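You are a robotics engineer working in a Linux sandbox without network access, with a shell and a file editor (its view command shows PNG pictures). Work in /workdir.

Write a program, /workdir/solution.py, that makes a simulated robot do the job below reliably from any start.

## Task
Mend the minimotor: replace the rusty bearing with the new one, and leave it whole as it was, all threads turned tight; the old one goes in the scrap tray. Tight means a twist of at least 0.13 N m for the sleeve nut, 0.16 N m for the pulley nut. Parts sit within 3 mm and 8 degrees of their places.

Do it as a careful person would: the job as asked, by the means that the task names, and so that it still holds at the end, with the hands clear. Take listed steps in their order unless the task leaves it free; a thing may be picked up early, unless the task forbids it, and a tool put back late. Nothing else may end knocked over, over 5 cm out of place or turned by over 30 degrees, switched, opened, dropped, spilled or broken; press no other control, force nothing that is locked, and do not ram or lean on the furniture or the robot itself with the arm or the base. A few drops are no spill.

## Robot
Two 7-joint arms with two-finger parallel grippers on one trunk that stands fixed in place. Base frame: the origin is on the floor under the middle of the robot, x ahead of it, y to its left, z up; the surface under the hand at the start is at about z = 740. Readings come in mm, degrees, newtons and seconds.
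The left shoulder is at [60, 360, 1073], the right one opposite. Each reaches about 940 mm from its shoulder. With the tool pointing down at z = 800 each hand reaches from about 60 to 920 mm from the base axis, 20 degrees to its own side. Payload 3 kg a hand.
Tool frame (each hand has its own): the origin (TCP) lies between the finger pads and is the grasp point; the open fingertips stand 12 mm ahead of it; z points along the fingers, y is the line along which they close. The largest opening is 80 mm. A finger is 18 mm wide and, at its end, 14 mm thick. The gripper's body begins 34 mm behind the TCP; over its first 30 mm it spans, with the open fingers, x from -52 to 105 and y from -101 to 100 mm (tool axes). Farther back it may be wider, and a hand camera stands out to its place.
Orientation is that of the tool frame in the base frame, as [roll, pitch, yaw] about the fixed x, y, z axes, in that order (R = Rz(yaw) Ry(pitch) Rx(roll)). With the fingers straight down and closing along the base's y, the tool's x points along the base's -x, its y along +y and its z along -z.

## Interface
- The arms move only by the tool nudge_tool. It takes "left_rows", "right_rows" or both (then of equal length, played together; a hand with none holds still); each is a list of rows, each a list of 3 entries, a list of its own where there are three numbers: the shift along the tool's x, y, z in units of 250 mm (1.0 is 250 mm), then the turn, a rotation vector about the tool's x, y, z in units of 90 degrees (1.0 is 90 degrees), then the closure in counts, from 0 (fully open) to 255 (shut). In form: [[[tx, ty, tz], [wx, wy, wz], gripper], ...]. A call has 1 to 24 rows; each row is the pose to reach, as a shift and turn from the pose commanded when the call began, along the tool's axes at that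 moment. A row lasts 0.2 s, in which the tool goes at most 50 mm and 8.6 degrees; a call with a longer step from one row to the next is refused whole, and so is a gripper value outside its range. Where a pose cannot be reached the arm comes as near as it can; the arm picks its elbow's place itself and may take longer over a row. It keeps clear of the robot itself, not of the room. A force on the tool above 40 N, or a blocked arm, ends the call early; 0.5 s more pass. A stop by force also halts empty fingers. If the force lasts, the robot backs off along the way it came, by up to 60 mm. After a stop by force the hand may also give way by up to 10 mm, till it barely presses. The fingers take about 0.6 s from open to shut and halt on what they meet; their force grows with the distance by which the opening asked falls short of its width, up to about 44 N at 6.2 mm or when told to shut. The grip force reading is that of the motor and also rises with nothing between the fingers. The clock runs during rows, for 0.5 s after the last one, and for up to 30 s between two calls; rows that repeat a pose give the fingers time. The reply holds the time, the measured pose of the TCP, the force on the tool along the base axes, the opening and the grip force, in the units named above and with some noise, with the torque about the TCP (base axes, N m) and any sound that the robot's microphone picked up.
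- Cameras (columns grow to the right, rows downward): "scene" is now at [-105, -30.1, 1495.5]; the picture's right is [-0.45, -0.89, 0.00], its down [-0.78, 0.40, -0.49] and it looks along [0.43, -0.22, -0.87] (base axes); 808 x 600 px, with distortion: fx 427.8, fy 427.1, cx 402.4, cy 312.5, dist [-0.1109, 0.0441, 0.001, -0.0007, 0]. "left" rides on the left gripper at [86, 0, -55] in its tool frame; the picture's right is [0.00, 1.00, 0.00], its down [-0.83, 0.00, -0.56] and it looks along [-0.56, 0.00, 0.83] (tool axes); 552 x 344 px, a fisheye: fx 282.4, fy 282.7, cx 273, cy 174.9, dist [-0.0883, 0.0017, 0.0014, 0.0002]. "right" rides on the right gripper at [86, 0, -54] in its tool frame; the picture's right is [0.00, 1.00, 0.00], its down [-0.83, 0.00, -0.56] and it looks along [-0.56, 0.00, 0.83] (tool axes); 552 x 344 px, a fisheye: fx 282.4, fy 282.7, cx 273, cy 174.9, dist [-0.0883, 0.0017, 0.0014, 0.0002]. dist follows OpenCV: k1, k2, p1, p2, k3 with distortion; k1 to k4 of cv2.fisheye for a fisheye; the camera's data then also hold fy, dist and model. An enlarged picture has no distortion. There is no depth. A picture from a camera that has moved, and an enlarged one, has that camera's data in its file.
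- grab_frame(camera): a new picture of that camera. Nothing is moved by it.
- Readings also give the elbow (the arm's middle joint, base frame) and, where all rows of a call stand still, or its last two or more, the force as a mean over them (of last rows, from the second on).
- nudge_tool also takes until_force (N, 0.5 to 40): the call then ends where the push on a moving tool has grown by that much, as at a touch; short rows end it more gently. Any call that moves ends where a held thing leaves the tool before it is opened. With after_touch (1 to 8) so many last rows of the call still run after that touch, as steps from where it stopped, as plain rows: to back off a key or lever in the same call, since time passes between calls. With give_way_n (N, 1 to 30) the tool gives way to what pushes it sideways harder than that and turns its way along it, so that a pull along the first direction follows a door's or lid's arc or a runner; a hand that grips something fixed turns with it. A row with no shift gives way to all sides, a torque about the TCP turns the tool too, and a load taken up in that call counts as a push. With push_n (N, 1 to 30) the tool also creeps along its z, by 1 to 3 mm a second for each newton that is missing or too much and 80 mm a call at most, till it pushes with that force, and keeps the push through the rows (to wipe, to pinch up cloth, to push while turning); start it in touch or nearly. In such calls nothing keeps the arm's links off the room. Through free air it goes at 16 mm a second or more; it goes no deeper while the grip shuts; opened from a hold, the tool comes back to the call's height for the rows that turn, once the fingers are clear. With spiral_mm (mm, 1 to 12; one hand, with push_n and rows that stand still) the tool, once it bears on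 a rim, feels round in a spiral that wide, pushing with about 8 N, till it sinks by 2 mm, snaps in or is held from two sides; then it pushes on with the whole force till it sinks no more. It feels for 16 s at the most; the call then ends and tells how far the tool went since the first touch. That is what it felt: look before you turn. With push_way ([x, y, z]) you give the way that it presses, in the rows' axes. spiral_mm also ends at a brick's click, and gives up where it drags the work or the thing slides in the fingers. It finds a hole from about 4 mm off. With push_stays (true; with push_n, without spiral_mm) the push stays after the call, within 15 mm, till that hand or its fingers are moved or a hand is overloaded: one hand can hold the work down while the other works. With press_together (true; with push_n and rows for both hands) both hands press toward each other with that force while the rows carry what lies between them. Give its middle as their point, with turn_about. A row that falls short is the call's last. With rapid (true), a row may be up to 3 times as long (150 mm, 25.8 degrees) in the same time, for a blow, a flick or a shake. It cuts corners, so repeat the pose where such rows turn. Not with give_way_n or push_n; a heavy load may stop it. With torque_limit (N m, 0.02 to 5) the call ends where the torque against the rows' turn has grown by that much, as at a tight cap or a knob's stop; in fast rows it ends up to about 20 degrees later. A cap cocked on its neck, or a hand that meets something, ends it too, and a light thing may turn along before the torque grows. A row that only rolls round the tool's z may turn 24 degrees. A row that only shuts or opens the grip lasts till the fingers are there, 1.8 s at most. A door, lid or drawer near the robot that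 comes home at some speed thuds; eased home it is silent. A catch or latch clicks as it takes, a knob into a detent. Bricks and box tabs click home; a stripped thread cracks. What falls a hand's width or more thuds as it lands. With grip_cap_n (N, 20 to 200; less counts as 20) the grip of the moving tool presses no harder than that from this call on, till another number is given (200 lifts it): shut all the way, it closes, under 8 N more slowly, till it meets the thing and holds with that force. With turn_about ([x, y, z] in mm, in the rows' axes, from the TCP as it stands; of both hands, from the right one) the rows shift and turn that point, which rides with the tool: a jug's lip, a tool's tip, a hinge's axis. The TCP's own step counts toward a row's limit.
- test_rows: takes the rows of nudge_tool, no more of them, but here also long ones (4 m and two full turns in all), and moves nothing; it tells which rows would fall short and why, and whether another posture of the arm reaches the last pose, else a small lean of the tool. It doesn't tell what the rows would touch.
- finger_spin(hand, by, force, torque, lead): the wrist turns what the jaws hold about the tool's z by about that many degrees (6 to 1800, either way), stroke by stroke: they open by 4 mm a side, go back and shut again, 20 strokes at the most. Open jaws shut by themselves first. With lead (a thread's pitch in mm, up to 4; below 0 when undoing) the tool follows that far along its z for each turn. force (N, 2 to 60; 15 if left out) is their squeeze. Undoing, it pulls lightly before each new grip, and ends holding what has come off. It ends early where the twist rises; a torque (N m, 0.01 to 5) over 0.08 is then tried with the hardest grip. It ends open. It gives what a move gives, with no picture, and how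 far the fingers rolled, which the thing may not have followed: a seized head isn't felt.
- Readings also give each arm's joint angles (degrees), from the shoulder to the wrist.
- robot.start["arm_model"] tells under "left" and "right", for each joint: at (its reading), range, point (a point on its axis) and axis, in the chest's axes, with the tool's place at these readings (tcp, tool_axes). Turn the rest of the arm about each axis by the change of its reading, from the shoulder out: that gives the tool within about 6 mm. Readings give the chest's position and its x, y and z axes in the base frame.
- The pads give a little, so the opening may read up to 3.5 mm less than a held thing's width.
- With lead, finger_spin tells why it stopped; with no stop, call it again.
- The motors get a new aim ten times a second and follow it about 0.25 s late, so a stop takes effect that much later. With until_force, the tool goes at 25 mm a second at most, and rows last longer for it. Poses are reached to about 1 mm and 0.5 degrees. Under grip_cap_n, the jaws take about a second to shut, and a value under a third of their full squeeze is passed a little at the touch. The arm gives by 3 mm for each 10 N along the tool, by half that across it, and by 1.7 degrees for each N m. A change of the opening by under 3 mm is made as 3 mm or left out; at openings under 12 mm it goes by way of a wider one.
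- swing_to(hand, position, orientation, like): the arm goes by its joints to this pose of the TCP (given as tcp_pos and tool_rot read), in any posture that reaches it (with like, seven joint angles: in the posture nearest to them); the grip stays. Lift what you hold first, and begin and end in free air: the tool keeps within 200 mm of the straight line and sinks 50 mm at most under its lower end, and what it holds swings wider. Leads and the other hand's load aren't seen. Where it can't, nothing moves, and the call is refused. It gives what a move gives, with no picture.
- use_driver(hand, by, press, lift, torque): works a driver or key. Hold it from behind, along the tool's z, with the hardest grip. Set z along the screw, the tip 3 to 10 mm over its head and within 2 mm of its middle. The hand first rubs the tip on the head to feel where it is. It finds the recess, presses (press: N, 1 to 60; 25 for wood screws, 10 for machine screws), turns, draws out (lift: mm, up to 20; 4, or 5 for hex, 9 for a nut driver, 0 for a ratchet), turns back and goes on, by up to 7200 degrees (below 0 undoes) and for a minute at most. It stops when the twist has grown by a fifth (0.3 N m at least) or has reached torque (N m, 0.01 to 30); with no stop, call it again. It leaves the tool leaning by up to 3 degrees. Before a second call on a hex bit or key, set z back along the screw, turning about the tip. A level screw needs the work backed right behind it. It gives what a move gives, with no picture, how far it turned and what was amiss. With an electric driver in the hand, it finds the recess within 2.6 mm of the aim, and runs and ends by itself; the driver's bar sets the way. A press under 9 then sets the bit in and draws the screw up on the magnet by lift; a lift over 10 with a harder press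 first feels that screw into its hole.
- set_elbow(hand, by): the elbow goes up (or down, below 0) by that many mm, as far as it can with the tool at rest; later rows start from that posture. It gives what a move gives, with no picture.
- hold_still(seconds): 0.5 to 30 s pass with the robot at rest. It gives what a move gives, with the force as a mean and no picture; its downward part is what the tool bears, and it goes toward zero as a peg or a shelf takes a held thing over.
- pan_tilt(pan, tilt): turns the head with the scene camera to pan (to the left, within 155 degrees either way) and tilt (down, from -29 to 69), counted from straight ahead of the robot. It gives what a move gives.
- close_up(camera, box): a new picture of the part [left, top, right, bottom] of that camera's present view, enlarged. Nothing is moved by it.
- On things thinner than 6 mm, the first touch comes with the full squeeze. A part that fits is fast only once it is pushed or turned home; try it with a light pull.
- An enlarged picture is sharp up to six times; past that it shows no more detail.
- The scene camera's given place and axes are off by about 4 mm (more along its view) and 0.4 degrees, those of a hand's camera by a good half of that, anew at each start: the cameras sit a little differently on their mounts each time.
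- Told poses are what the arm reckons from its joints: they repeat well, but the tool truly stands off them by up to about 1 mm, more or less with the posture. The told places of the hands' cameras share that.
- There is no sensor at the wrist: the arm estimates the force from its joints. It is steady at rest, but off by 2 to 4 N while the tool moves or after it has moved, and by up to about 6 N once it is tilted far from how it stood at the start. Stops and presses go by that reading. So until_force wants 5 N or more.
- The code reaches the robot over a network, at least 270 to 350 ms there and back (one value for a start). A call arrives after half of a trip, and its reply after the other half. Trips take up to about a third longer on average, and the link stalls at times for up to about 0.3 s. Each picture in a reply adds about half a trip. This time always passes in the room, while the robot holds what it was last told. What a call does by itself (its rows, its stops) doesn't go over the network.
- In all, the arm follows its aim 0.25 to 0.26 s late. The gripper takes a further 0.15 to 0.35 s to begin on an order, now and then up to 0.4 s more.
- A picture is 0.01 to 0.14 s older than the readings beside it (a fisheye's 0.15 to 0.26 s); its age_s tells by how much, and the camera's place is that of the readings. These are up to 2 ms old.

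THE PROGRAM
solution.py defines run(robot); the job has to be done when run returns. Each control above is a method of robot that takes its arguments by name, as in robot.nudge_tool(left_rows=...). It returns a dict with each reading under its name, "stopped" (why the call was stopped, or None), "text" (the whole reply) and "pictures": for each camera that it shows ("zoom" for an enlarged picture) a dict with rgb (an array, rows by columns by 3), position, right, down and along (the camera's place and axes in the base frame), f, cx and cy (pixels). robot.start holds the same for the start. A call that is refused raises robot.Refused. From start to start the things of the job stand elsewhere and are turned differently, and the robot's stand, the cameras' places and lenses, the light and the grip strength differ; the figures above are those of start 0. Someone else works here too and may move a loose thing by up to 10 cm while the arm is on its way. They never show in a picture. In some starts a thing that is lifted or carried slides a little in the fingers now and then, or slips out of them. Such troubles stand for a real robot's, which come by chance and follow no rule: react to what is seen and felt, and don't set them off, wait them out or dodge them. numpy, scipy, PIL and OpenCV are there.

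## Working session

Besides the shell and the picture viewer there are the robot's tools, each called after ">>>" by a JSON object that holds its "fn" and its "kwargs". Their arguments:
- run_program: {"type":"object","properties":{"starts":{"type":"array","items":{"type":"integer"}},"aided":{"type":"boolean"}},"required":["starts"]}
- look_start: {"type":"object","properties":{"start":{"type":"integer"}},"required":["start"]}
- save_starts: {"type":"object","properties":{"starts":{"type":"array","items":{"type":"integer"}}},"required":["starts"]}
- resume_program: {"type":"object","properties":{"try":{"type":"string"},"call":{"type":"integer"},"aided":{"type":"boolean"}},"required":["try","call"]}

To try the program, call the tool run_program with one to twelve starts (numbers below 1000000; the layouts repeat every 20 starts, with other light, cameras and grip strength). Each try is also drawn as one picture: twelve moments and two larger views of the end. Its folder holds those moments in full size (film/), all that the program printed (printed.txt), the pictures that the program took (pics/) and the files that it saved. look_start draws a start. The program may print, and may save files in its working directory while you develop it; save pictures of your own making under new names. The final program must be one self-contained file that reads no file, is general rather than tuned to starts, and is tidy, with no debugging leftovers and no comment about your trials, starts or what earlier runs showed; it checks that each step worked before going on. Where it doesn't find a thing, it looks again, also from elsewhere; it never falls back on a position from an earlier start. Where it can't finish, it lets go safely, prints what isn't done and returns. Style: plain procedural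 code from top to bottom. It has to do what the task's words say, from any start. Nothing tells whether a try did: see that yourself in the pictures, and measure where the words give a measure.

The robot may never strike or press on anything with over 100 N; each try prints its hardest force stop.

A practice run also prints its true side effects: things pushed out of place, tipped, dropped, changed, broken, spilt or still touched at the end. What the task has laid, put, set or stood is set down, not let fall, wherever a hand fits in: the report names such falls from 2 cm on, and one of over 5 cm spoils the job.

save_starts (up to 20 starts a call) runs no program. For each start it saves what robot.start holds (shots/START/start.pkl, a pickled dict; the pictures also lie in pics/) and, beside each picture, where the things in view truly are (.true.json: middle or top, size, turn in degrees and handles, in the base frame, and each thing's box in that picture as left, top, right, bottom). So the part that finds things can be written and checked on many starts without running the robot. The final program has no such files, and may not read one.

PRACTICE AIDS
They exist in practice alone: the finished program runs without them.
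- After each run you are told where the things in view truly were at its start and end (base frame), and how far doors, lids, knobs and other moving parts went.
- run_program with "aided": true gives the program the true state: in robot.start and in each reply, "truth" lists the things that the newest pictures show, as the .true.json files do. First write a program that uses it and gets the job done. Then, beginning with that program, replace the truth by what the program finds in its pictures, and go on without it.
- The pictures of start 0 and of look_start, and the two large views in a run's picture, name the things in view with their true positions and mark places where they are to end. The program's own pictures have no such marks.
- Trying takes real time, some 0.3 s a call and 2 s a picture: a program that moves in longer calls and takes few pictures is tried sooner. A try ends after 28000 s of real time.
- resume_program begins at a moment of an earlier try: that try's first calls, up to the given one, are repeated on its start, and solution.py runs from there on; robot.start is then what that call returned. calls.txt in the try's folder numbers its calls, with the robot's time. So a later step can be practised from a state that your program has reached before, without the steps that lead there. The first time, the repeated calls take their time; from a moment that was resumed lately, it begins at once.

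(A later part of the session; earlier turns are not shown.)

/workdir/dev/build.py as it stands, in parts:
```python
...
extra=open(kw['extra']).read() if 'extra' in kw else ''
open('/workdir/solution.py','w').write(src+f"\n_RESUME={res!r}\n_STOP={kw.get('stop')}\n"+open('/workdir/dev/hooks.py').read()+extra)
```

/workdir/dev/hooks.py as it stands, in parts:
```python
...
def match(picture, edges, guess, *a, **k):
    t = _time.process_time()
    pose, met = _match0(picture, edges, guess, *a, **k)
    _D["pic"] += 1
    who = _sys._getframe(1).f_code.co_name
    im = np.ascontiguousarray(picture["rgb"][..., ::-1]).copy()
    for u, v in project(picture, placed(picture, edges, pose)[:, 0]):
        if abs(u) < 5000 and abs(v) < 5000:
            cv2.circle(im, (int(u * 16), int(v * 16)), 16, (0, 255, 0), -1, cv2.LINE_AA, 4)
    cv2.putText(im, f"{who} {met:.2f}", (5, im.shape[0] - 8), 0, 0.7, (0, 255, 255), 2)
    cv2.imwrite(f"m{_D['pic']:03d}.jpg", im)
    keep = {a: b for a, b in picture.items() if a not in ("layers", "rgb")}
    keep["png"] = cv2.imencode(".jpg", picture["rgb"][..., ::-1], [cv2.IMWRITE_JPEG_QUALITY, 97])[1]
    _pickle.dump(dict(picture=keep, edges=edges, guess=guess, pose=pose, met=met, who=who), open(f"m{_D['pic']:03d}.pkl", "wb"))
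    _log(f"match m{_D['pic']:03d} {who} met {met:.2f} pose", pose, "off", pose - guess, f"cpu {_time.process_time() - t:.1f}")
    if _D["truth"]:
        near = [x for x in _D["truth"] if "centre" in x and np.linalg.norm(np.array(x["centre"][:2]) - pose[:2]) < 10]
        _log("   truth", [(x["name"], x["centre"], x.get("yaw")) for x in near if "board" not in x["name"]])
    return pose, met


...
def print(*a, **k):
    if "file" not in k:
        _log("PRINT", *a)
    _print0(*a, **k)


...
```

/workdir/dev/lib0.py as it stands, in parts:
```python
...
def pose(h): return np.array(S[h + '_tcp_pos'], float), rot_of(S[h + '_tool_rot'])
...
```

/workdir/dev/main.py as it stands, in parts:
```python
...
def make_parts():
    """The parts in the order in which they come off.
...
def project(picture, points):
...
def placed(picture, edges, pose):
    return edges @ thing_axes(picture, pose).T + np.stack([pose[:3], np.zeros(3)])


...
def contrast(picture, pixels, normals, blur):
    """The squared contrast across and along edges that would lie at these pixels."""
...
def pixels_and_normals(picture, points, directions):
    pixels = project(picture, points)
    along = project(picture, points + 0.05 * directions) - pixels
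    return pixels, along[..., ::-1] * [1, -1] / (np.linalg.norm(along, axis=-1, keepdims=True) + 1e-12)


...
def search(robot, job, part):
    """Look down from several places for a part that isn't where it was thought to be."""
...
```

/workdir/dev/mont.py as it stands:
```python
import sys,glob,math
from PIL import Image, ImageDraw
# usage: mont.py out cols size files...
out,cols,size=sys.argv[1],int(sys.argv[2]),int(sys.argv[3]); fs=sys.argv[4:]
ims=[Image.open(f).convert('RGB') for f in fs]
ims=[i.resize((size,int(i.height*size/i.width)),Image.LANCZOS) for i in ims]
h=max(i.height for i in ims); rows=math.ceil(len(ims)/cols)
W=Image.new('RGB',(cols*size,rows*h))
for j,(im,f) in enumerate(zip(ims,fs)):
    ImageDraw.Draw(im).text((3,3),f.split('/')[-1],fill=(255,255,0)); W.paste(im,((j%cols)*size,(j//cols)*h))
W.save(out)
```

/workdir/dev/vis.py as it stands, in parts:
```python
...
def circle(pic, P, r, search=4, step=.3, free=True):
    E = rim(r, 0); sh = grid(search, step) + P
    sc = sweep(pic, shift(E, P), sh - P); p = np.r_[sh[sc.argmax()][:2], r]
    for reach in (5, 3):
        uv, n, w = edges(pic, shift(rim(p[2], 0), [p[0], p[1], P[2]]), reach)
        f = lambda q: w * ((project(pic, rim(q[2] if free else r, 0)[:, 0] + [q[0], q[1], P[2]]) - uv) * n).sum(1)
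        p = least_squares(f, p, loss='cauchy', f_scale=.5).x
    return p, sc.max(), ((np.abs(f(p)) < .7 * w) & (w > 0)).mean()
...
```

>>> {"fn": "run_program", "kwargs": {"starts": [0,7,3,5], "aided": true}}

```text
start 0: the program ran to its end; ended at 632 s after 279 calls; force stops 0; side effects: none; picture: runs/022_start0/film.png
truly, at the start (base frame, mm): end shield middle [455.0, -5.0, 871.0], turned -90.0 degrees; drive pulley middle [455.0, -5.0, 911.0], turned -90.0 degrees; new bearing middle [338.0, -190.0, 763.0], turned 171.0 degrees; sleeve nut middle [455.0, 40.0, 885.0], turned -90.0 degrees; sleeve nut middle [455.0, -50.0, 885.0], turned -90.0 degrees; pulley nut middle [455.0, -5.0, 931.0], turned -90.0 degrees; rebuild scrap top [450.0, -260.0, 761.0], turned -90.0 degrees; minimotor leaflet middle [742.0, -201.0, 873.0], turned -96.0 degrees; minimotor body middle [467.0, -5.0, 846.0], turned -90.0 degrees; scrap tray middle [450.0, -260.0, 768.0], turned -90.0 degrees; bearing kit board middle [445.0, -5.0, 763.0], turned -90.0 degrees
truly, at the end (base frame, mm): end shield middle [484.0, 162.0, 773.0], turned -89.0 degrees; shaft collar middle [514.0, 275.0, 763.0], turned -90.0 degrees; drive pulley middle [435.0, 276.0, 769.0], turned -90.0 degrees; new bearing middle [455.0, -4.0, 871.0], turned 93.0 degrees; sleeve nut middle [362.0, 177.0, 773.0], turned 32.0 degrees; sleeve nut middle [363.0, 125.0, 773.0], turned 41.0 degrees; pulley nut middle [356.0, 235.0, 764.0], turned 135.0 degrees; rusty bearing middle [448.0, -267.0, 767.0], turned -120.0 degrees; rebuild scrap top [450.0, -260.0, 761.0], turned -90.0 degrees; minimotor body middle [467.0, -4.0, 846.0], turned -89.0 degrees; bearing kit board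 middle [445.0, -5.0, 763.0], turned -90.0 degrees; scrap tray middle [450.0, -260.0, 768.0], turned -90.0 degrees; minimotor leaflet middle [742.0, -201.0, 873.0], turned -96.0 degrees
the new bearing doesn't stand where it was put; trying again
calls 279 clock 631.7

start 7: the program ran to its end; ended at 665 s after 303 calls; force stops 0; side effects: none; picture: runs/022_start7/film.png
truly, at the start (base frame, mm): end shield middle [455.0, 145.0, 871.0], turned -90.0 degrees; drive pulley middle [455.0, 145.0, 911.0], turned -90.0 degrees; new bearing middle [430.0, -5.0, 763.0], turned 45.0 degrees; sleeve nut middle [455.0, 190.0, 885.0], turned -90.0 degrees; sleeve nut middle [455.0, 100.0, 885.0], turned -90.0 degrees; pulley nut middle [455.0, 145.0, 931.0], turned -90.0 degrees; rebuild scrap top [450.0, -110.0, 761.0], turned -90.0 degrees; minimotor leaflet middle [743.0, 28.0, 873.0], turned -97.0 degrees; minimotor body middle [467.0, 145.0, 846.0], turned -90.0 degrees; scrap tray middle [450.0, -110.0, 768.0], turned -90.0 degrees; bearing kit board middle [445.0, 145.0, 763.0], turned -90.0 degrees
truly, at the end (base frame, mm): end shield middle [485.0, 311.0, 773.0], turned -90.0 degrees; shaft collar middle [515.0, 424.0, 763.0], turned -90.0 degrees; drive pulley middle [435.0, 425.0, 769.0], turned -90.0 degrees; new bearing middle [455.0, 146.0, 871.0], turned 133.0 degrees; sleeve nut middle [363.0, 327.0, 773.0], turned 42.0 degrees; sleeve nut middle [363.0, 275.0, 773.0], turned 44.0 degrees; pulley nut middle [358.0, 385.0, 764.0], turned 151.0 degrees; rusty bearing middle [452.0, -110.0, 767.0], turned 60.0 degrees; rebuild scrap top [450.0, -110.0, 761.0], turned -90.0 degrees; crumpled work shirt middle [679.0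, 632.0, 786.0], its own corners (two of the hem, then the upper outer ends) [[636.0, 533.0, 742.0], [655.0, 565.0, 741.0], [719.0, 535.0, 771.0], [705.0, 536.0, 744.0]], the middle of its top edge [700.0, 690.0, 819.0], 13% lying open; minimotor body middle [467.0, 146.0, 846.0], turned -90.0 degrees
the new bearing doesn't stand where it was put; trying again
Stopped: the new bearing isn't to be found. Not done: press on the new bearing, look at the new bearing, put back the end shield, put back the right sleeve nut, put back the left sleeve nut, put back the collar, put back the pulley, put back the pulley nut.
calls 303 clock 665.3

start 3: the program ran to its end; ended at 669 s after 321 calls; force stops 1, the hardest at 40 N; side effects: none; picture: runs/022_start3/film.png
truly, at the start (base frame, mm): end shield middle [455.0, 95.0, 871.0], turned -90.0 degrees; drive pulley middle [455.0, 95.0, 911.0], turned -90.0 degrees; new bearing middle [331.0, -99.0, 763.0], turned 125.0 degrees; sleeve nut middle [455.0, 140.0, 885.0], turned -90.0 degrees; sleeve nut middle [455.0, 50.0, 885.0], turned -90.0 degrees; pulley nut middle [455.0, 95.0, 931.0], turned -90.0 degrees; rebuild scrap top [448.0, -103.0, 761.0], turned -1.0 degrees; scrap tray middle [448.0, -103.0, 768.0], turned -1.0 degrees; minimotor body middle [467.0, 95.0, 846.0], turned -90.0 degrees; minimotor leaflet middle [749.0, -3.0, 873.0], turned -82.0 degrees
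truly, at the end (base frame, mm): end shield middle [486.0, 259.0, 773.0], turned -90.0 degrees; shaft collar middle [517.0, 375.0, 763.0], turned -90.0 degrees; drive pulley middle [434.0, 376.0, 769.0], turned -89.0 degrees; new bearing middle [456.0, 95.0, 871.0], turned 125.0 degrees; sleeve nut middle [363.0, 276.0, 773.0], turned 43.0 degrees; sleeve nut middle [364.0, 225.0, 773.0], turned 45.0 degrees; pulley nut middle [358.0, 336.0, 764.0], turned 157.0 degrees; rusty bearing middle [448.0, -104.0, 767.0], turned -30.0 degrees; rebuild scrap top [448.0, -103.0, 761.0], turned -1.0 degrees; crumpled work shirt middle [679.0, 582.0, 786.0], its own corners (two of the hem, then the upper outer ends) [[636.0, 483.0, 742.0], [655.0, 515.0, 741.0], [719.0, 485.0, 771.0], [705.0, 486.0, 744.0]], the middle of its top edge [700.0, 640.0, 819.0], 13% lying open; shop towel middle [696.0, -433.0, 756.0], its own corners [[722.0, -454.0, 741.0], [756.0, -366.0, 772.0], [716.0, -325.0, 741.0], [597.0, -539.0, 741.0]], 27% lying open
the new bearing doesn't stand where it was put; trying again
Stopped: the new bearing isn't to be found. Not done: press on the new bearing, look at the new bearing, put back the end shield, put back the right sleeve nut, put back the left sleeve nut, put back the collar, put back the pulley, put back the pulley nut.
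calls 321 clock 668.7

start 5: the program ran to its end; ended at 608 s after 268 calls; force stops 0; side effects: none; picture: runs/022_start5/film.png
truly, at the start (base frame, mm): end shield middle [555.0, 95.0, 871.0], turned -90.0 degrees; drive pulley middle [555.0, 95.0, 911.0], turned -90.0 degrees; new bearing middle [444.0, -114.0, 763.0], turned -145.0 degrees; sleeve nut middle [555.0, 140.0, 885.0], turned -90.0 degrees; sleeve nut middle [555.0, 50.0, 885.0], turned -90.0 degrees; pulley nut middle [555.0, 95.0, 931.0], turned -90.0 degrees; rebuild scrap top [563.0, -103.0, 761.0], turned -179.0 degrees; scrap tray middle [563.0, -103.0, 768.0], turned -179.0 degrees; minimotor body middle [567.0, 95.0, 846.0], turned -90.0 degrees
truly, at the end (base frame, mm): end shield middle [584.0, 260.0, 773.0], turned -90.0 degrees; shaft collar middle [614.0, 376.0, 763.0], turned -90.0 degrees; drive pulley middle [535.0, 376.0, 769.0], turned -89.0 degrees; new bearing middle [555.0, 96.0, 871.0], turned -145.0 degrees; sleeve nut middle [463.0, 278.0, 773.0], turned 46.0 degrees; sleeve nut middle [463.0, 225.0, 773.0], turned 36.0 degrees; pulley nut middle [456.0, 336.0, 764.0], turned 151.0 degrees; rusty bearing middle [561.0, -101.0, 767.0], turned -30.0 degrees; rebuild scrap top [563.0, -102.0, 761.0], turned -179.0 degrees; minimotor body middle [567.0, 96.0, 846.0], turned -90.0 degrees; bearing kit board middle [545.0, 96.0, 763.0], turned -90.0 degrees; scrap tray middle [563.0, -102.0, 768.0], turned -179.0 degrees; minimotor leaflet middle [847.0, -10.0, 873.0], turned -94.0 degrees
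calls 268 clock 607.5
```

```bash
cd /workdir; python3 dev/lg.py 022_start0 41 | cut -c1-200
```

```text
41 74.1 lens [-0.3 1.13 -6.61 -0.15 0.18 0.01] [0.26 0.65 1.57 0.17 -0. 0.23] motor [453.55 -4.66 756.95 -0.04 0.] [455.04 -4.56 757.02 -0.12 0.]
41 74.1 ===== 1 take off the pulley nut
45 82.6 m019 sight met 0.73 pose [453.65 -4.99 924.09 -0.04 0.] off [0.1 -0.33 0.14 -0. 0.]
67 164.2 m020 measure_grip met 0.78 pose [354.55 235.71 782.02 0.16 0.3] off [-0.94 0.05 -0.13 -0. 0.27]
68 164.2 m021 sight_pin met 0.65 pose [355.57 234.89 756.93 -0.04 -0.] off [-0.16 -0.52 -0.02 0. -0.]
70 168.9 . l 7r {uf: 6} [355.8 234.8 770.6] [179.9 0.0 -149.5] F [0.2 1.0 1.2] M [0.06] w 26.6 g 44.0 STOP r7 touch
73 172.0 m022 sight met 0.77 pose [354.63 235.02 756.67 0.21 0.] off [-1.15 0.23 -0.28 0. 0.]
73 172.0 ===== 2 take off the pulley
78 179.7 m023 sight met 0.42 pose [453.23 -5.34 899.34 -0.04 0.] off [-0.32 -0.68 0.39 0. 0.]
87 195.4 m024 measure_grip met 0.45 pose [433.7 275.19 773.53 0. -0.23] off [-0.5 -0.26 1.18 0. -0.23]
89 199.2 . l 4r {uf: 6} [434.6 275.2 785.1] [179.8 -0.1 -179.9] F [0.0 -0.7 0.9] M [-0.02] w 27.6 g 43.8 STOP r3 touch
92 202.1 m025 sight met 0.52 pose [434.2 275.6 757.19 0. 0.] off [-0.35 0.35 0.24 -0. 0.]
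92 202.1 ===== 3 take off the collar
97 211.1 m026 sight met 0.30 pose [453.06 -5.84 887.04 -0.04 0.] off [-0.49 -1.18 0.09 -0. 0.]
106 227.6 m027 measure_grip met 0.24 pose [513.95 269.64 777.81 -0.06 -4.35] off [-0.25 -5.53 -2.94 0. -4.18]
108 229.5 m028 measure_grip met 0.22 pose [513.93 269.62 777.9 -0.08 -4.31] off [-0.27 -5.46 -3.05 0. -4.05]
109 231.4 ! measure_grip Trouble the collar isn't to be made out in the fingers
110 231.4 m029 sight_pin met 0.56 pose [513.35 274.58 756.93 -0.04 0.] off [-0.41 -0.72 -0.02 -0. 0.]
112 235.7 . l 7r {uf: 6} [514.1 273.9 774.0] [180.0 -0.3 90.0] F [0.5 0.7 1.9] M [0.01] w 23.0 g 43.5 STOP r7 touch
115 238.8 m030 sight met 0.38 pose [513.03 274.19 756.72 -0.06 0.] off [-1.07 0.26 -0.23 0. 0.]
115 238.8 ===== 4 take off the left sleeve nut
120 247.0 m031 sight met 0.32 pose [453.08 39.73 868.96 -0.04 -0.] off [-0.5 -0.61 0.01 -0. -0.]
142 337.7 m032 measure_grip met 0.61 pose [360.97 177.03 784.51 0.1 -0.4] off [-0.69 0.16 -0.95 0. -0.32]
143 337.7 m033 sight_pin met 0.54 pose [361.2 176.99 756.95 -0.04 -0.] off [-0.48 -0.42 0. 0. -0.]
145 342.8 . l 8r {uf: 6} [362.3 176.4 792.3] [179.8 0.0 150.2] F [2.6 -2.0 3.1] M [0.06] w 19.0 g 43.7 STOP r8 touch
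148 346.4 m034 sight met 0.50 pose [360.95 177.25 756.83 -0.1 0.] off [-1.32 0.9 -0.12 0. 0.]
148 346.4 ===== 5 take off the right sleeve nut
152 353.0 m035 sight met 0.53 pose [454.15 -49.03 868.89 -0.04 -0.] off [0.63 0.63 -0.06 0. -0.]
174 445.8 m036 measure_grip met 0.52 pose [362.46 124.12 785.1 -0.08 -0.41] off [0.45 -0.92 -0.55 0. -0.44]
175 445.8 m037 sight_pin met 0.35 pose [361.17 125.31 756.95 -0.04 -0.] off [-0.47 -0.1 0. 0. -0.]
177 450.8 . l 8r {uf: 6} [361.4 125.4 792.7] [179.9 -0.1 149.9] F [0.2 0.4 2.2] M [0.15] w 18.7 g 44.0 STOP r8 touch
180 453.7 m038 sight met 0.49 pose [361.36 124.99 756.86 -0.08 0.] off [0.01 -0.58 -0.09 -0. 0.]
180 453.7 ===== 6 take off the end shield
185 463.1 m039 sight met 0.50 pose [453.36 -4.14 855.17 0.84 -0.] off [-0.19 0.51 0.22 0.88 -0.]
194 480.1 m040 measure_grip met 0.44 pose [483.42 160.64 773.12 0.86 0.08] off [-0.72 0.36 0.27 -0.11 0.11]
196 483.8 . l 4r {uf: 6} [483.5 160.7 788.5] [-179.9 -41.8 -119.8] F [-0.1 1.3 0.6] M [0.07] w 49.6 g 44.0 STOP r3 touch
199 486.7 m041 sight met 0.47 pose [482.86 161.28 757.12 0.83 -0.] off [-0.68 0.6 0.17 -0.15 -0.]
199 486.7 ===== 7 look at the rusty bearing
204 497.8 m042 sight_motor met 0.41 pose [454.16 -2.44 757.02 0.82 0.] off [-0.88 2.11 0. 0.94 -0.]
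204 497.8 ===== 8 scrap the rusty bearing
207 501.0 m043 sight met 0.25 pose [454.02 -2.44 865.02 -0.12 -0.] off [-1.02 2.12 0. -0. -0.]
211 508.5 . r 5r {uf: 30} [455.0 -4.9 888.1] [179.9 -42.1 120.9] F [2.2 2.7 -0.3] M [0.41] w 38.8 g 43.9 ['heard: pop']
217 517.3 oblong ([448.5 -256.25 772.4 -90. 0.],)
222 523.7 oblong ([450.5 -258.75 772.4 -90. 0.],)
224 525.8 m044 measure_grip met 0.46 pose [447.87 -265.83 777.27 -31.02 -1.05] off [-0.29 1.9 0.65 0. -1.]
226 529.4 . r 4r {uf: 6} [448.3 -268.0 777.7] [-180.0 -42.0 89.9] F [1.1 0.0 2.8] M [0.22] w 38.8 g 44.0 STOP r4 touch
229 532.5 m045 sight met 0.31 pose [448.19 -265.64 761.04 -31. -0.] off [-0.09 2.36 0.04 -0. -0.]
229 532.5 ===== 9 press on the new bearing
233 538.4 m046 sight met 0.37 pose [336.29 -189.08 757.01 -0.04 0.] off [0.37 1.08 0.01 0. 0.]
237 544.5 m047 sight met 0.39 pose [336.61 -189.69 757.19 -0.04 -0.] off [0.31 -0.61 0.17 0. -0.]
246 560.5 m048 measure_grip met 0.35 pose [453.62 -1.85 952.68 -74.88 -3.41] off [0.1 0.2 0.97 -0. -3.46]
248 562.6 m049 measure_grip met 0.44 pose [453.09 -1.64 903.27 -74.88 -1.04] off [-0.33 0.41 0.36 -0. -1.09]
250 566.3 . r 11r {uf: 6} [454.4 -2.0 903.7] [-179.8 -42.0 120.8] F [1.8 1.5 -0.3] M [0.35] w 39.0 g 43.6 STOP r3 touch
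251 576.8 . r 3r {'push_n': 8 'spiral_mm': 3 'push_way': [-0.67 0.0 0.74]} [454.3 -3.5 883.3] [-179.9 -42.1 120.5] F [1.6 1.6 2.1] M [0.34] w 39.0 g 44.3 STOP r3 it sank and bears again or is held fro
251 576.8 text: the right tool went since the first touch: [-0.3 -0.5 -0.6] | r3 it sank and bears again or is held from two sides
252 581.3 . r 18r [454.4 -3.3 881.6] [180.0 -42.1 120.6] F [3.1 1.3 0.1] M [0.51] w 39.0 g 44.4 ['heard: snap']
255 584.4 m050 sight met 0.33 pose [454.32 -2.73 865.12 -75.21 -0.] off [0.05 0.75 0.09 -0. -0.]
255 584.4 ! check_place Dropped the new bearing doesn't stand where it was put
255 584.4 ! fit Dropped the new bearing doesn't stand where it was put
255 584.4 PRINT the new bearing doesn't stand where it was put; trying again
258 588.7 m051 sight met 0.35 pose [454.17 -2.66 865.1 -75.21 -0.] off [-0.09 0.83 0.08 -0. -0.]
263 598.8 . r 6r {uf: 15} [454.0 -2.6 911.9] [179.9 -42.0 121.1] F [3.5 0.6 -1.1] M [0.29] w 39.0 g 43.9 ['heard: pop']
265 600.2 m052 measure_grip met 0.43 pose [453.97 -1.9 952.06 -75.18 -1.13] off [-0.17 0.41 0.24 0. -1.1]
267 602.3 m053 measure_grip met 0.45 pose [453.92 -2.03 903.69 -75.43 -1.33] off [-0.21 0.18 0.57 -0. -1.3]
269 606.0 . r 12r {uf: 6} [454.1 -2.2 902.3] [179.9 -42.0 120.6] F [1.5 1.2 1.2] M [0.53] w 38.9 g 43.7 STOP r4 touch
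270 612.5 . r 3r {'push_n': 8 'spiral_mm': 3 'push_way': [-0.67 -0.0 0.74]} [453.8 -2.9 882.8] [179.9 -42.0 120.3] F [1.8 0.1 0.9] M [0.3] w 38.9 g 43.9 STOP r3 it sank and bears again or is held from
270 612.5 text: the right tool went since the first touch: [-0.5 -0.4 0.1] | r3 it sank and bears again or is held from two sides
271 617.0 . r 18r [454.0 -3.0 881.5] [179.8 -42.0 120.5] F [4.5 2.0 -1.9] M [0.36] w 38.9 g 43.1 ['heard: snap']
274 620.5 m054 sight met 0.35 pose [454.25 -2.64 865.1 -75.88 -0.] off [0.41 0.28 0.08 -0. -0.]
274 620.5 ===== 10 look at the new bearing
279 631.7 m055 sight_motor met 0.44 pose [453.32 -4.14 756.95 1.02 0.] off [-0.23 0.52 0. 1.06 -0.]
279 631.7 dev stop
279 631.7 END
```

```bash
cd /workdir; grep -n "STOP" runs/022_start3/log.txt | grep -v "as much as" | cut -c1-400
```

```text
113:  70  170.1         . l 7r {'until_force': 6} [357.6, 336.1, 771.3] [-179.8, 0.0, -149.8] F [-1.0, -0.4, -0.5] M [0.06, -0.02, -0.06] w 26.9 g 44.2 j7 68.3 STOP stopped in row 7 (left hand): the force on the tool passed its limit at 40 N (the readings are from after the stop); the commanded pose is now the measured one 
255: 149  357.1         . l 3r {'push_n': 8, 'spiral_mm': 3, 'push_way': [0.0, -0.0, 1.0]} [363.5, 275.9, 793.6] [179.8, 0.1, 150.3] F [-0.6, 2.4, -0.7] M [-0.17, -0.15, 0.1] w 18.7 g 44.3 j7 -8.4 STOP stopped in row 3 (left hand): it sank and bears again, or is held from two sides; the commanded pose is now the measured one 
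```

```bash
cd /workdir/runs/022_start0; python3 ../../dev/mont.py ../../view/a.png 4 500 m023.jpg m024.jpg m026.jpg m027.jpg m029.jpg m030.jpg m031.jpg m032.jpg m034.jpg m037.jpg m039.jpg m040.jpg; cd /workdir; python3 dev/lg.py 022_start3 62 73 1
```

```text
62 157.3 . l 6r {uf: 6} [455.9 95.9 953.6] [-179.8 -0.2 -149.8] F [-1.5 -0.3 -0.7] M [0.07] w 26.9 g 43.6
63 158.5 . l 2r {uf: 15} [455.6 95.9 955.3] [-179.8 -0.2 -149.8] F [-1.1 0.3 0.2] M [0.04] w 26.9 g 43.8
63 158.5 > park pulley nut
63 158.5 > put pulley nut [357.12 335.31 757.03 0.18 0.] 766.03 30.23
64 159.7 . l 2r [455.1 96.1 986.9] [179.8 0.0 -149.7] F [-0.3 -0.1 -1.3] M [0.17] w 26.9 g 43.7
65 162.4 . l 9r [356.6 335.3 986.6] [-179.9 -0.1 -149.7] F [-0.7 -0.2 -0.3] M [-0.01] w 26.9 g 44.0
66 165.2 . l 7r [356.9 335.4 796.0] [179.8 0.2 -149.8] F [0.2 0.6 -1.0] M [0.08] w 26.9 g 44.1
67 165.2 m020 measure_grip met 0.77 pose [357.49 336.09 781.93 0.17 -0.03] off [0.55 0.67 -0.2 0. 0.07]
68 165.2 m021 sight_pin met 0.60 pose [358.06 335.92 757.01 0.18 -0.] off [0.94 0.6 -0.02 -0. -0.]
69 167.9 . l 3r [358.1 335.9 784.0] [-179.8 0.0 -149.8] F [-0.8 -0.1 -0.5] M [0.19] w 26.9 g 43.6
70 170.1 . l 7r {uf: 6} [357.6 336.1 771.3] [-179.8 0.0 -149.8] F [-1.0 -0.4 -0.5] M [-0.06] w 26.9 g 44.2 STOP r7 the force on the tool passed its limit at 40 N (the readings are from after the stop)
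71 171.5 . l 1r [357.5 336.1 771.3] [-179.8 0.0 -149.8] F [-0.8 0.1 -0.2] M [-0.01] w 37.0 g 0.0
72 173.1 . l 4r [357.4 336.5 806.0] [-179.8 0.0 -149.8] F [-0.6 -0.3 -0.2] M [0.15] w 37.0 g 0.0
73 173.1 m022 sight met 0.83 pose [358.22 336.51 756.79 0.17 0.] off [0.57 0.5 -0.24 -0. 0.]
73 173.1 ===== 2 take off the pulley
73 173.1 > take pulley
```

View /workdir/view/a.png

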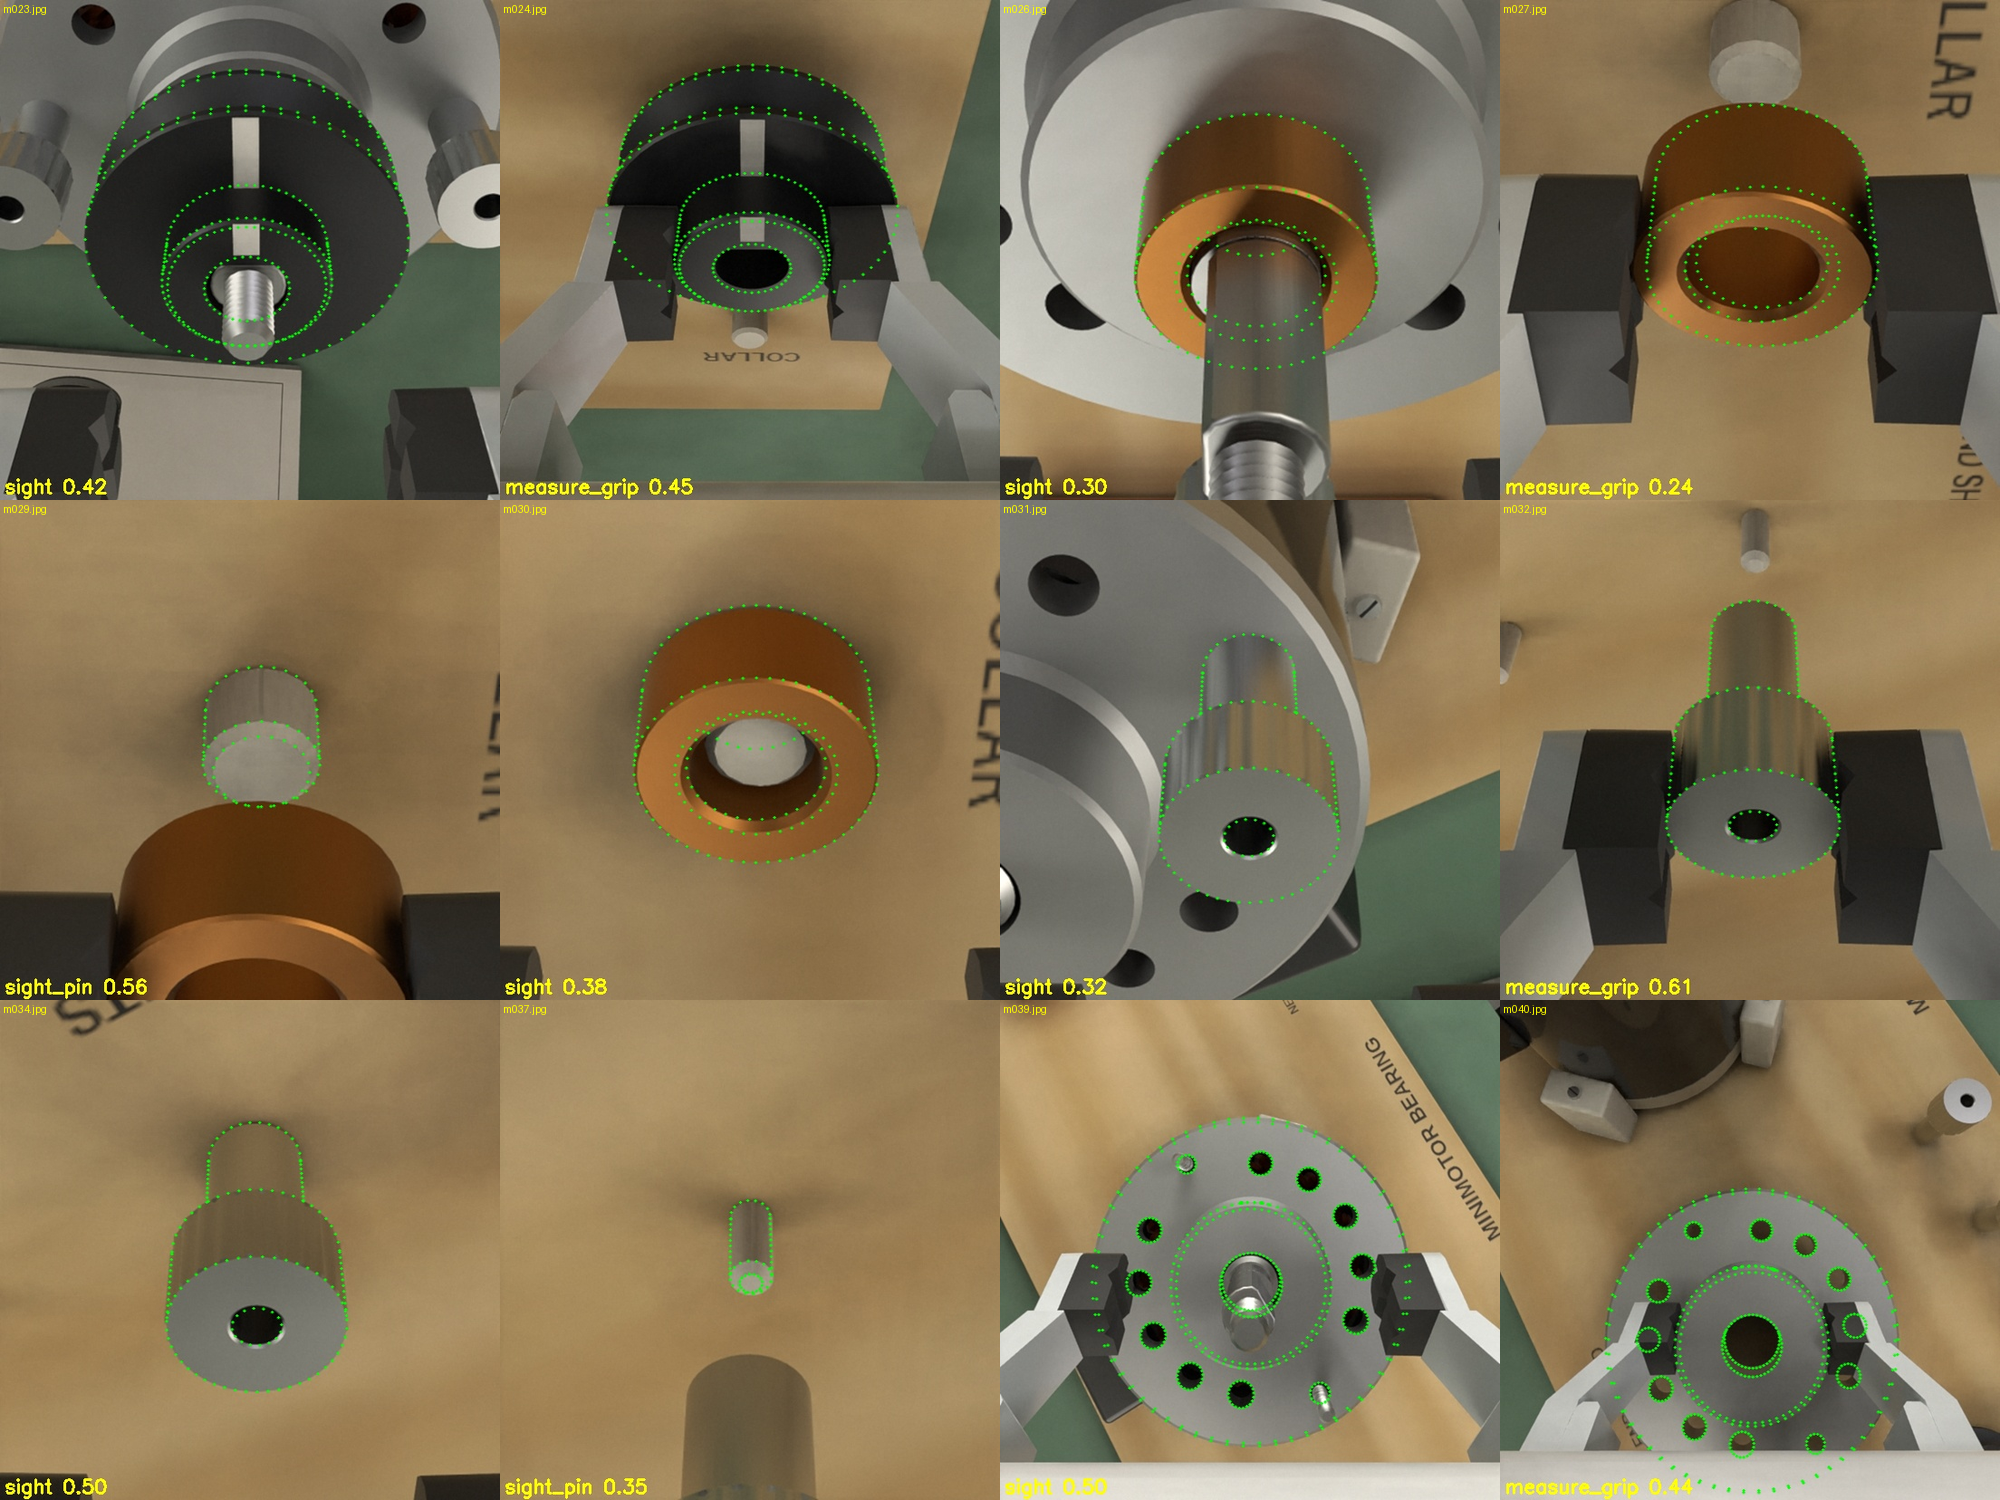

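```bash
cd /workdir/runs/022_start0; python3 ../../dev/mont.py ../../view/a.png 4 500 m042.jpg m043.jpg m044.jpg m045.jpg m046.jpg m047.jpg m048.jpg m049.jpg m050.jpg m055.jpg ../022_start5/m042.jpg ../022_start3/m047.jpg
```

```text
(no output)
```

View /workdir/view/a.png

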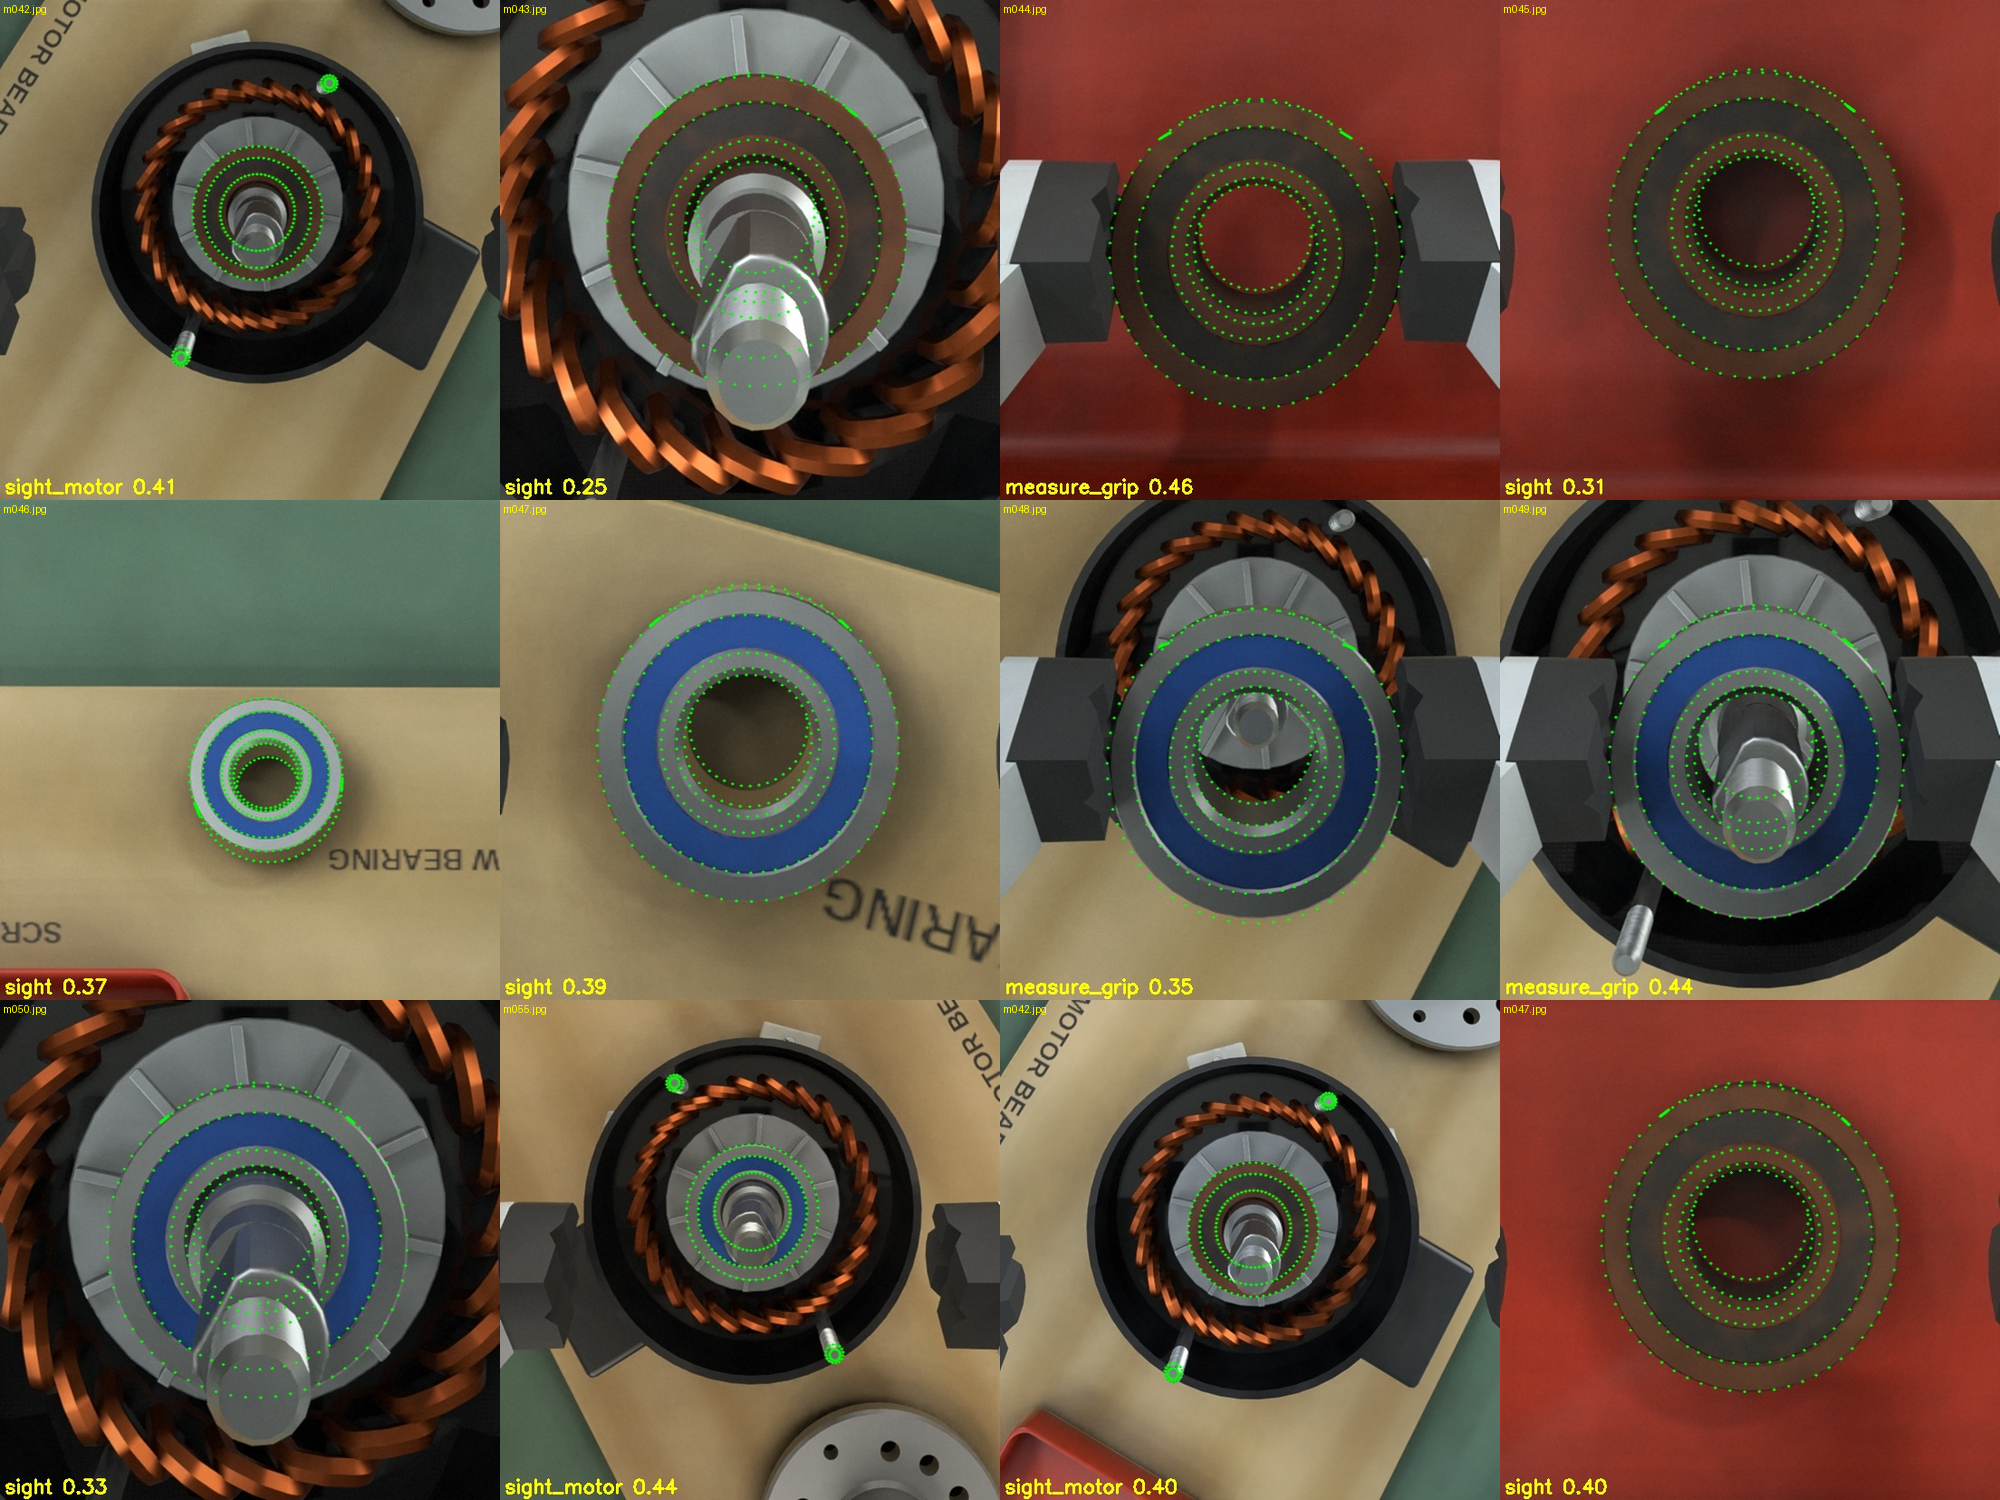

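```bash
cd /workdir; python3 - <<'E'
h=open('dev/hooks.py').read()
h=h.replace('''    who = _sys._getframe(1).f_code.co_name
''','''    who = _sys._getframe(1).f_code.co_name
    part = _sys._getframe(1).f_locals.get("part", {}).get("name")
''').replace("met=met, who=who)","met=met, who=who, part=part)")
open('dev/hooks.py','w').write(h)
E
cat > dev/ds.py <<'E'
import sys,re,glob,pickle; sys.path.insert(0,'/workdir/dev')
import numpy as np, cv2
import main as M
np.set_printoptions(precision=2, suppress=True, linewidth=200)
def load(f):
    d=pickle.load(open(f,'rb')); p=d['picture']; p['rgb']=np.ascontiguousarray(cv2.imdecode(p.pop('png'),1)[...,::-1]); d['file']=f; return d
def index(pattern):
    out=[]
    for run in sorted(glob.glob(f'/workdir/runs/{pattern}')):
        part=None; step=None
        for l in open(run+'/log.txt'):
            m=re.search(r'===== (\d+)',l)
            if m: step=int(m[1])
            m=re.search(r'> (sight|measure_grip) (left|right) ([a-z ]+)',l)
            if m: part=m[3].strip()
            m=re.search(r'> sight_pin \w+ \(([\d.]+),',l)
            if m: part='pin'+m[1]
            m=re.search(r'match (m\d+) (\w+) met ([\d.]+)',l)
            if m: out.append(dict(file=f'{run}/{m[1]}.pkl',who=m[2],part=part if m[2] not in('calibrate','sight_motor') else None,met=float(m[3]),step=step))
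    return out
def overlay(p,edges,pose,out=None):
    im=np.ascontiguousarray(p['rgb'][...,::-1]).copy()
    for u,v in M.project(p,M.placed(p,edges,pose)[:,0]):
        cv2.circle(im,(int(u*16),int(v*16)),16,(0,255,0),-1,cv2.LINE_AA,4)
    if out: cv2.imwrite(out,im)
    return im
E
cat > /tmp/h.py <<'E'
from ds import *
import matplotlib; matplotlib.use('Agg'); import matplotlib.pyplot as plt
I=index('022_*')
P=M.make_parts()
fig,ax=plt.subplots(2,3,figsize=(20,13)); ax=ax.ravel()
for a,name in zip(ax,['pulley nut','pulley','collar','left sleeve nut','end shield','new bearing']):
    sh=np.array(P[name]['shape']); R,H=sh.max(0)
    rs=np.arange(1.5,R+2,0.1 if R<30 else 0.2); zs=np.arange(-1.5,H+2,0.1 if H<25 else 0.2)
    S=np.zeros((len(zs),len(rs))); n=0
    for e in I:
        if e['part'] and P.get(e['part'],{}).get('shape') is P[name]['shape'] and e['who']=='sight' and e['met']>0.25:
            d=load(e['file']); p=d['picture']; pose=d['pose']
            ang=np.linspace(0,2*np.pi,48,endpoint=False)
            for i,z in enumerate(zs):
                pts=np.stack([rs[:,None]*np.cos(ang),rs[:,None]*np.sin(ang),z+0*rs[:,None]*ang],-1)+pose[:3]
                dirs=np.stack([-np.sin(ang),np.cos(ang),0*ang],-1)
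                px,nm=M.pixels_and_normals(p,pts,dirs)
                ac,al=M.contrast(p,px,nm,1.0); st=np.sqrt(ac+al+1e-12)
                S[i]+=((ac-3*al).clip(0)/st/(st+0.04)).mean(1)
            n+=1
    S/=n
    a.imshow(S,origin='lower',extent=[rs[0],rs[-1],zs[0],zs[-1]],cmap='magma'); a.plot(*sh.T,'c+',ms=10); a.set_title(f'{name} {n}')
    from scipy.ndimage import maximum_filter
    pk=np.argwhere((maximum_filter(S,5)==S)&(S>0.1))
    print(name,n,[(round(rs[j],1),round(zs[i],1),round(S[i,j],2)) for i,j in sorted(pk,key=lambda t:-S[tuple(t)])[:14]])
plt.tight_layout(); plt.savefig('/workdir/view/a.png',dpi=90)
E
cd dev; PYTHONPATH=. python3 /tmp/h.py 2>&1 | sed 's/np.float64//g'
```

```text
Traceback (most recent call last):
  File "/tmp/h.py", line 1, in <module>
    from ds import *
  File "/workdir/dev/ds.py", line 2, in <module>
    import numpy as np, cv2
ModuleNotFoundError: No module named 'cv2'
```

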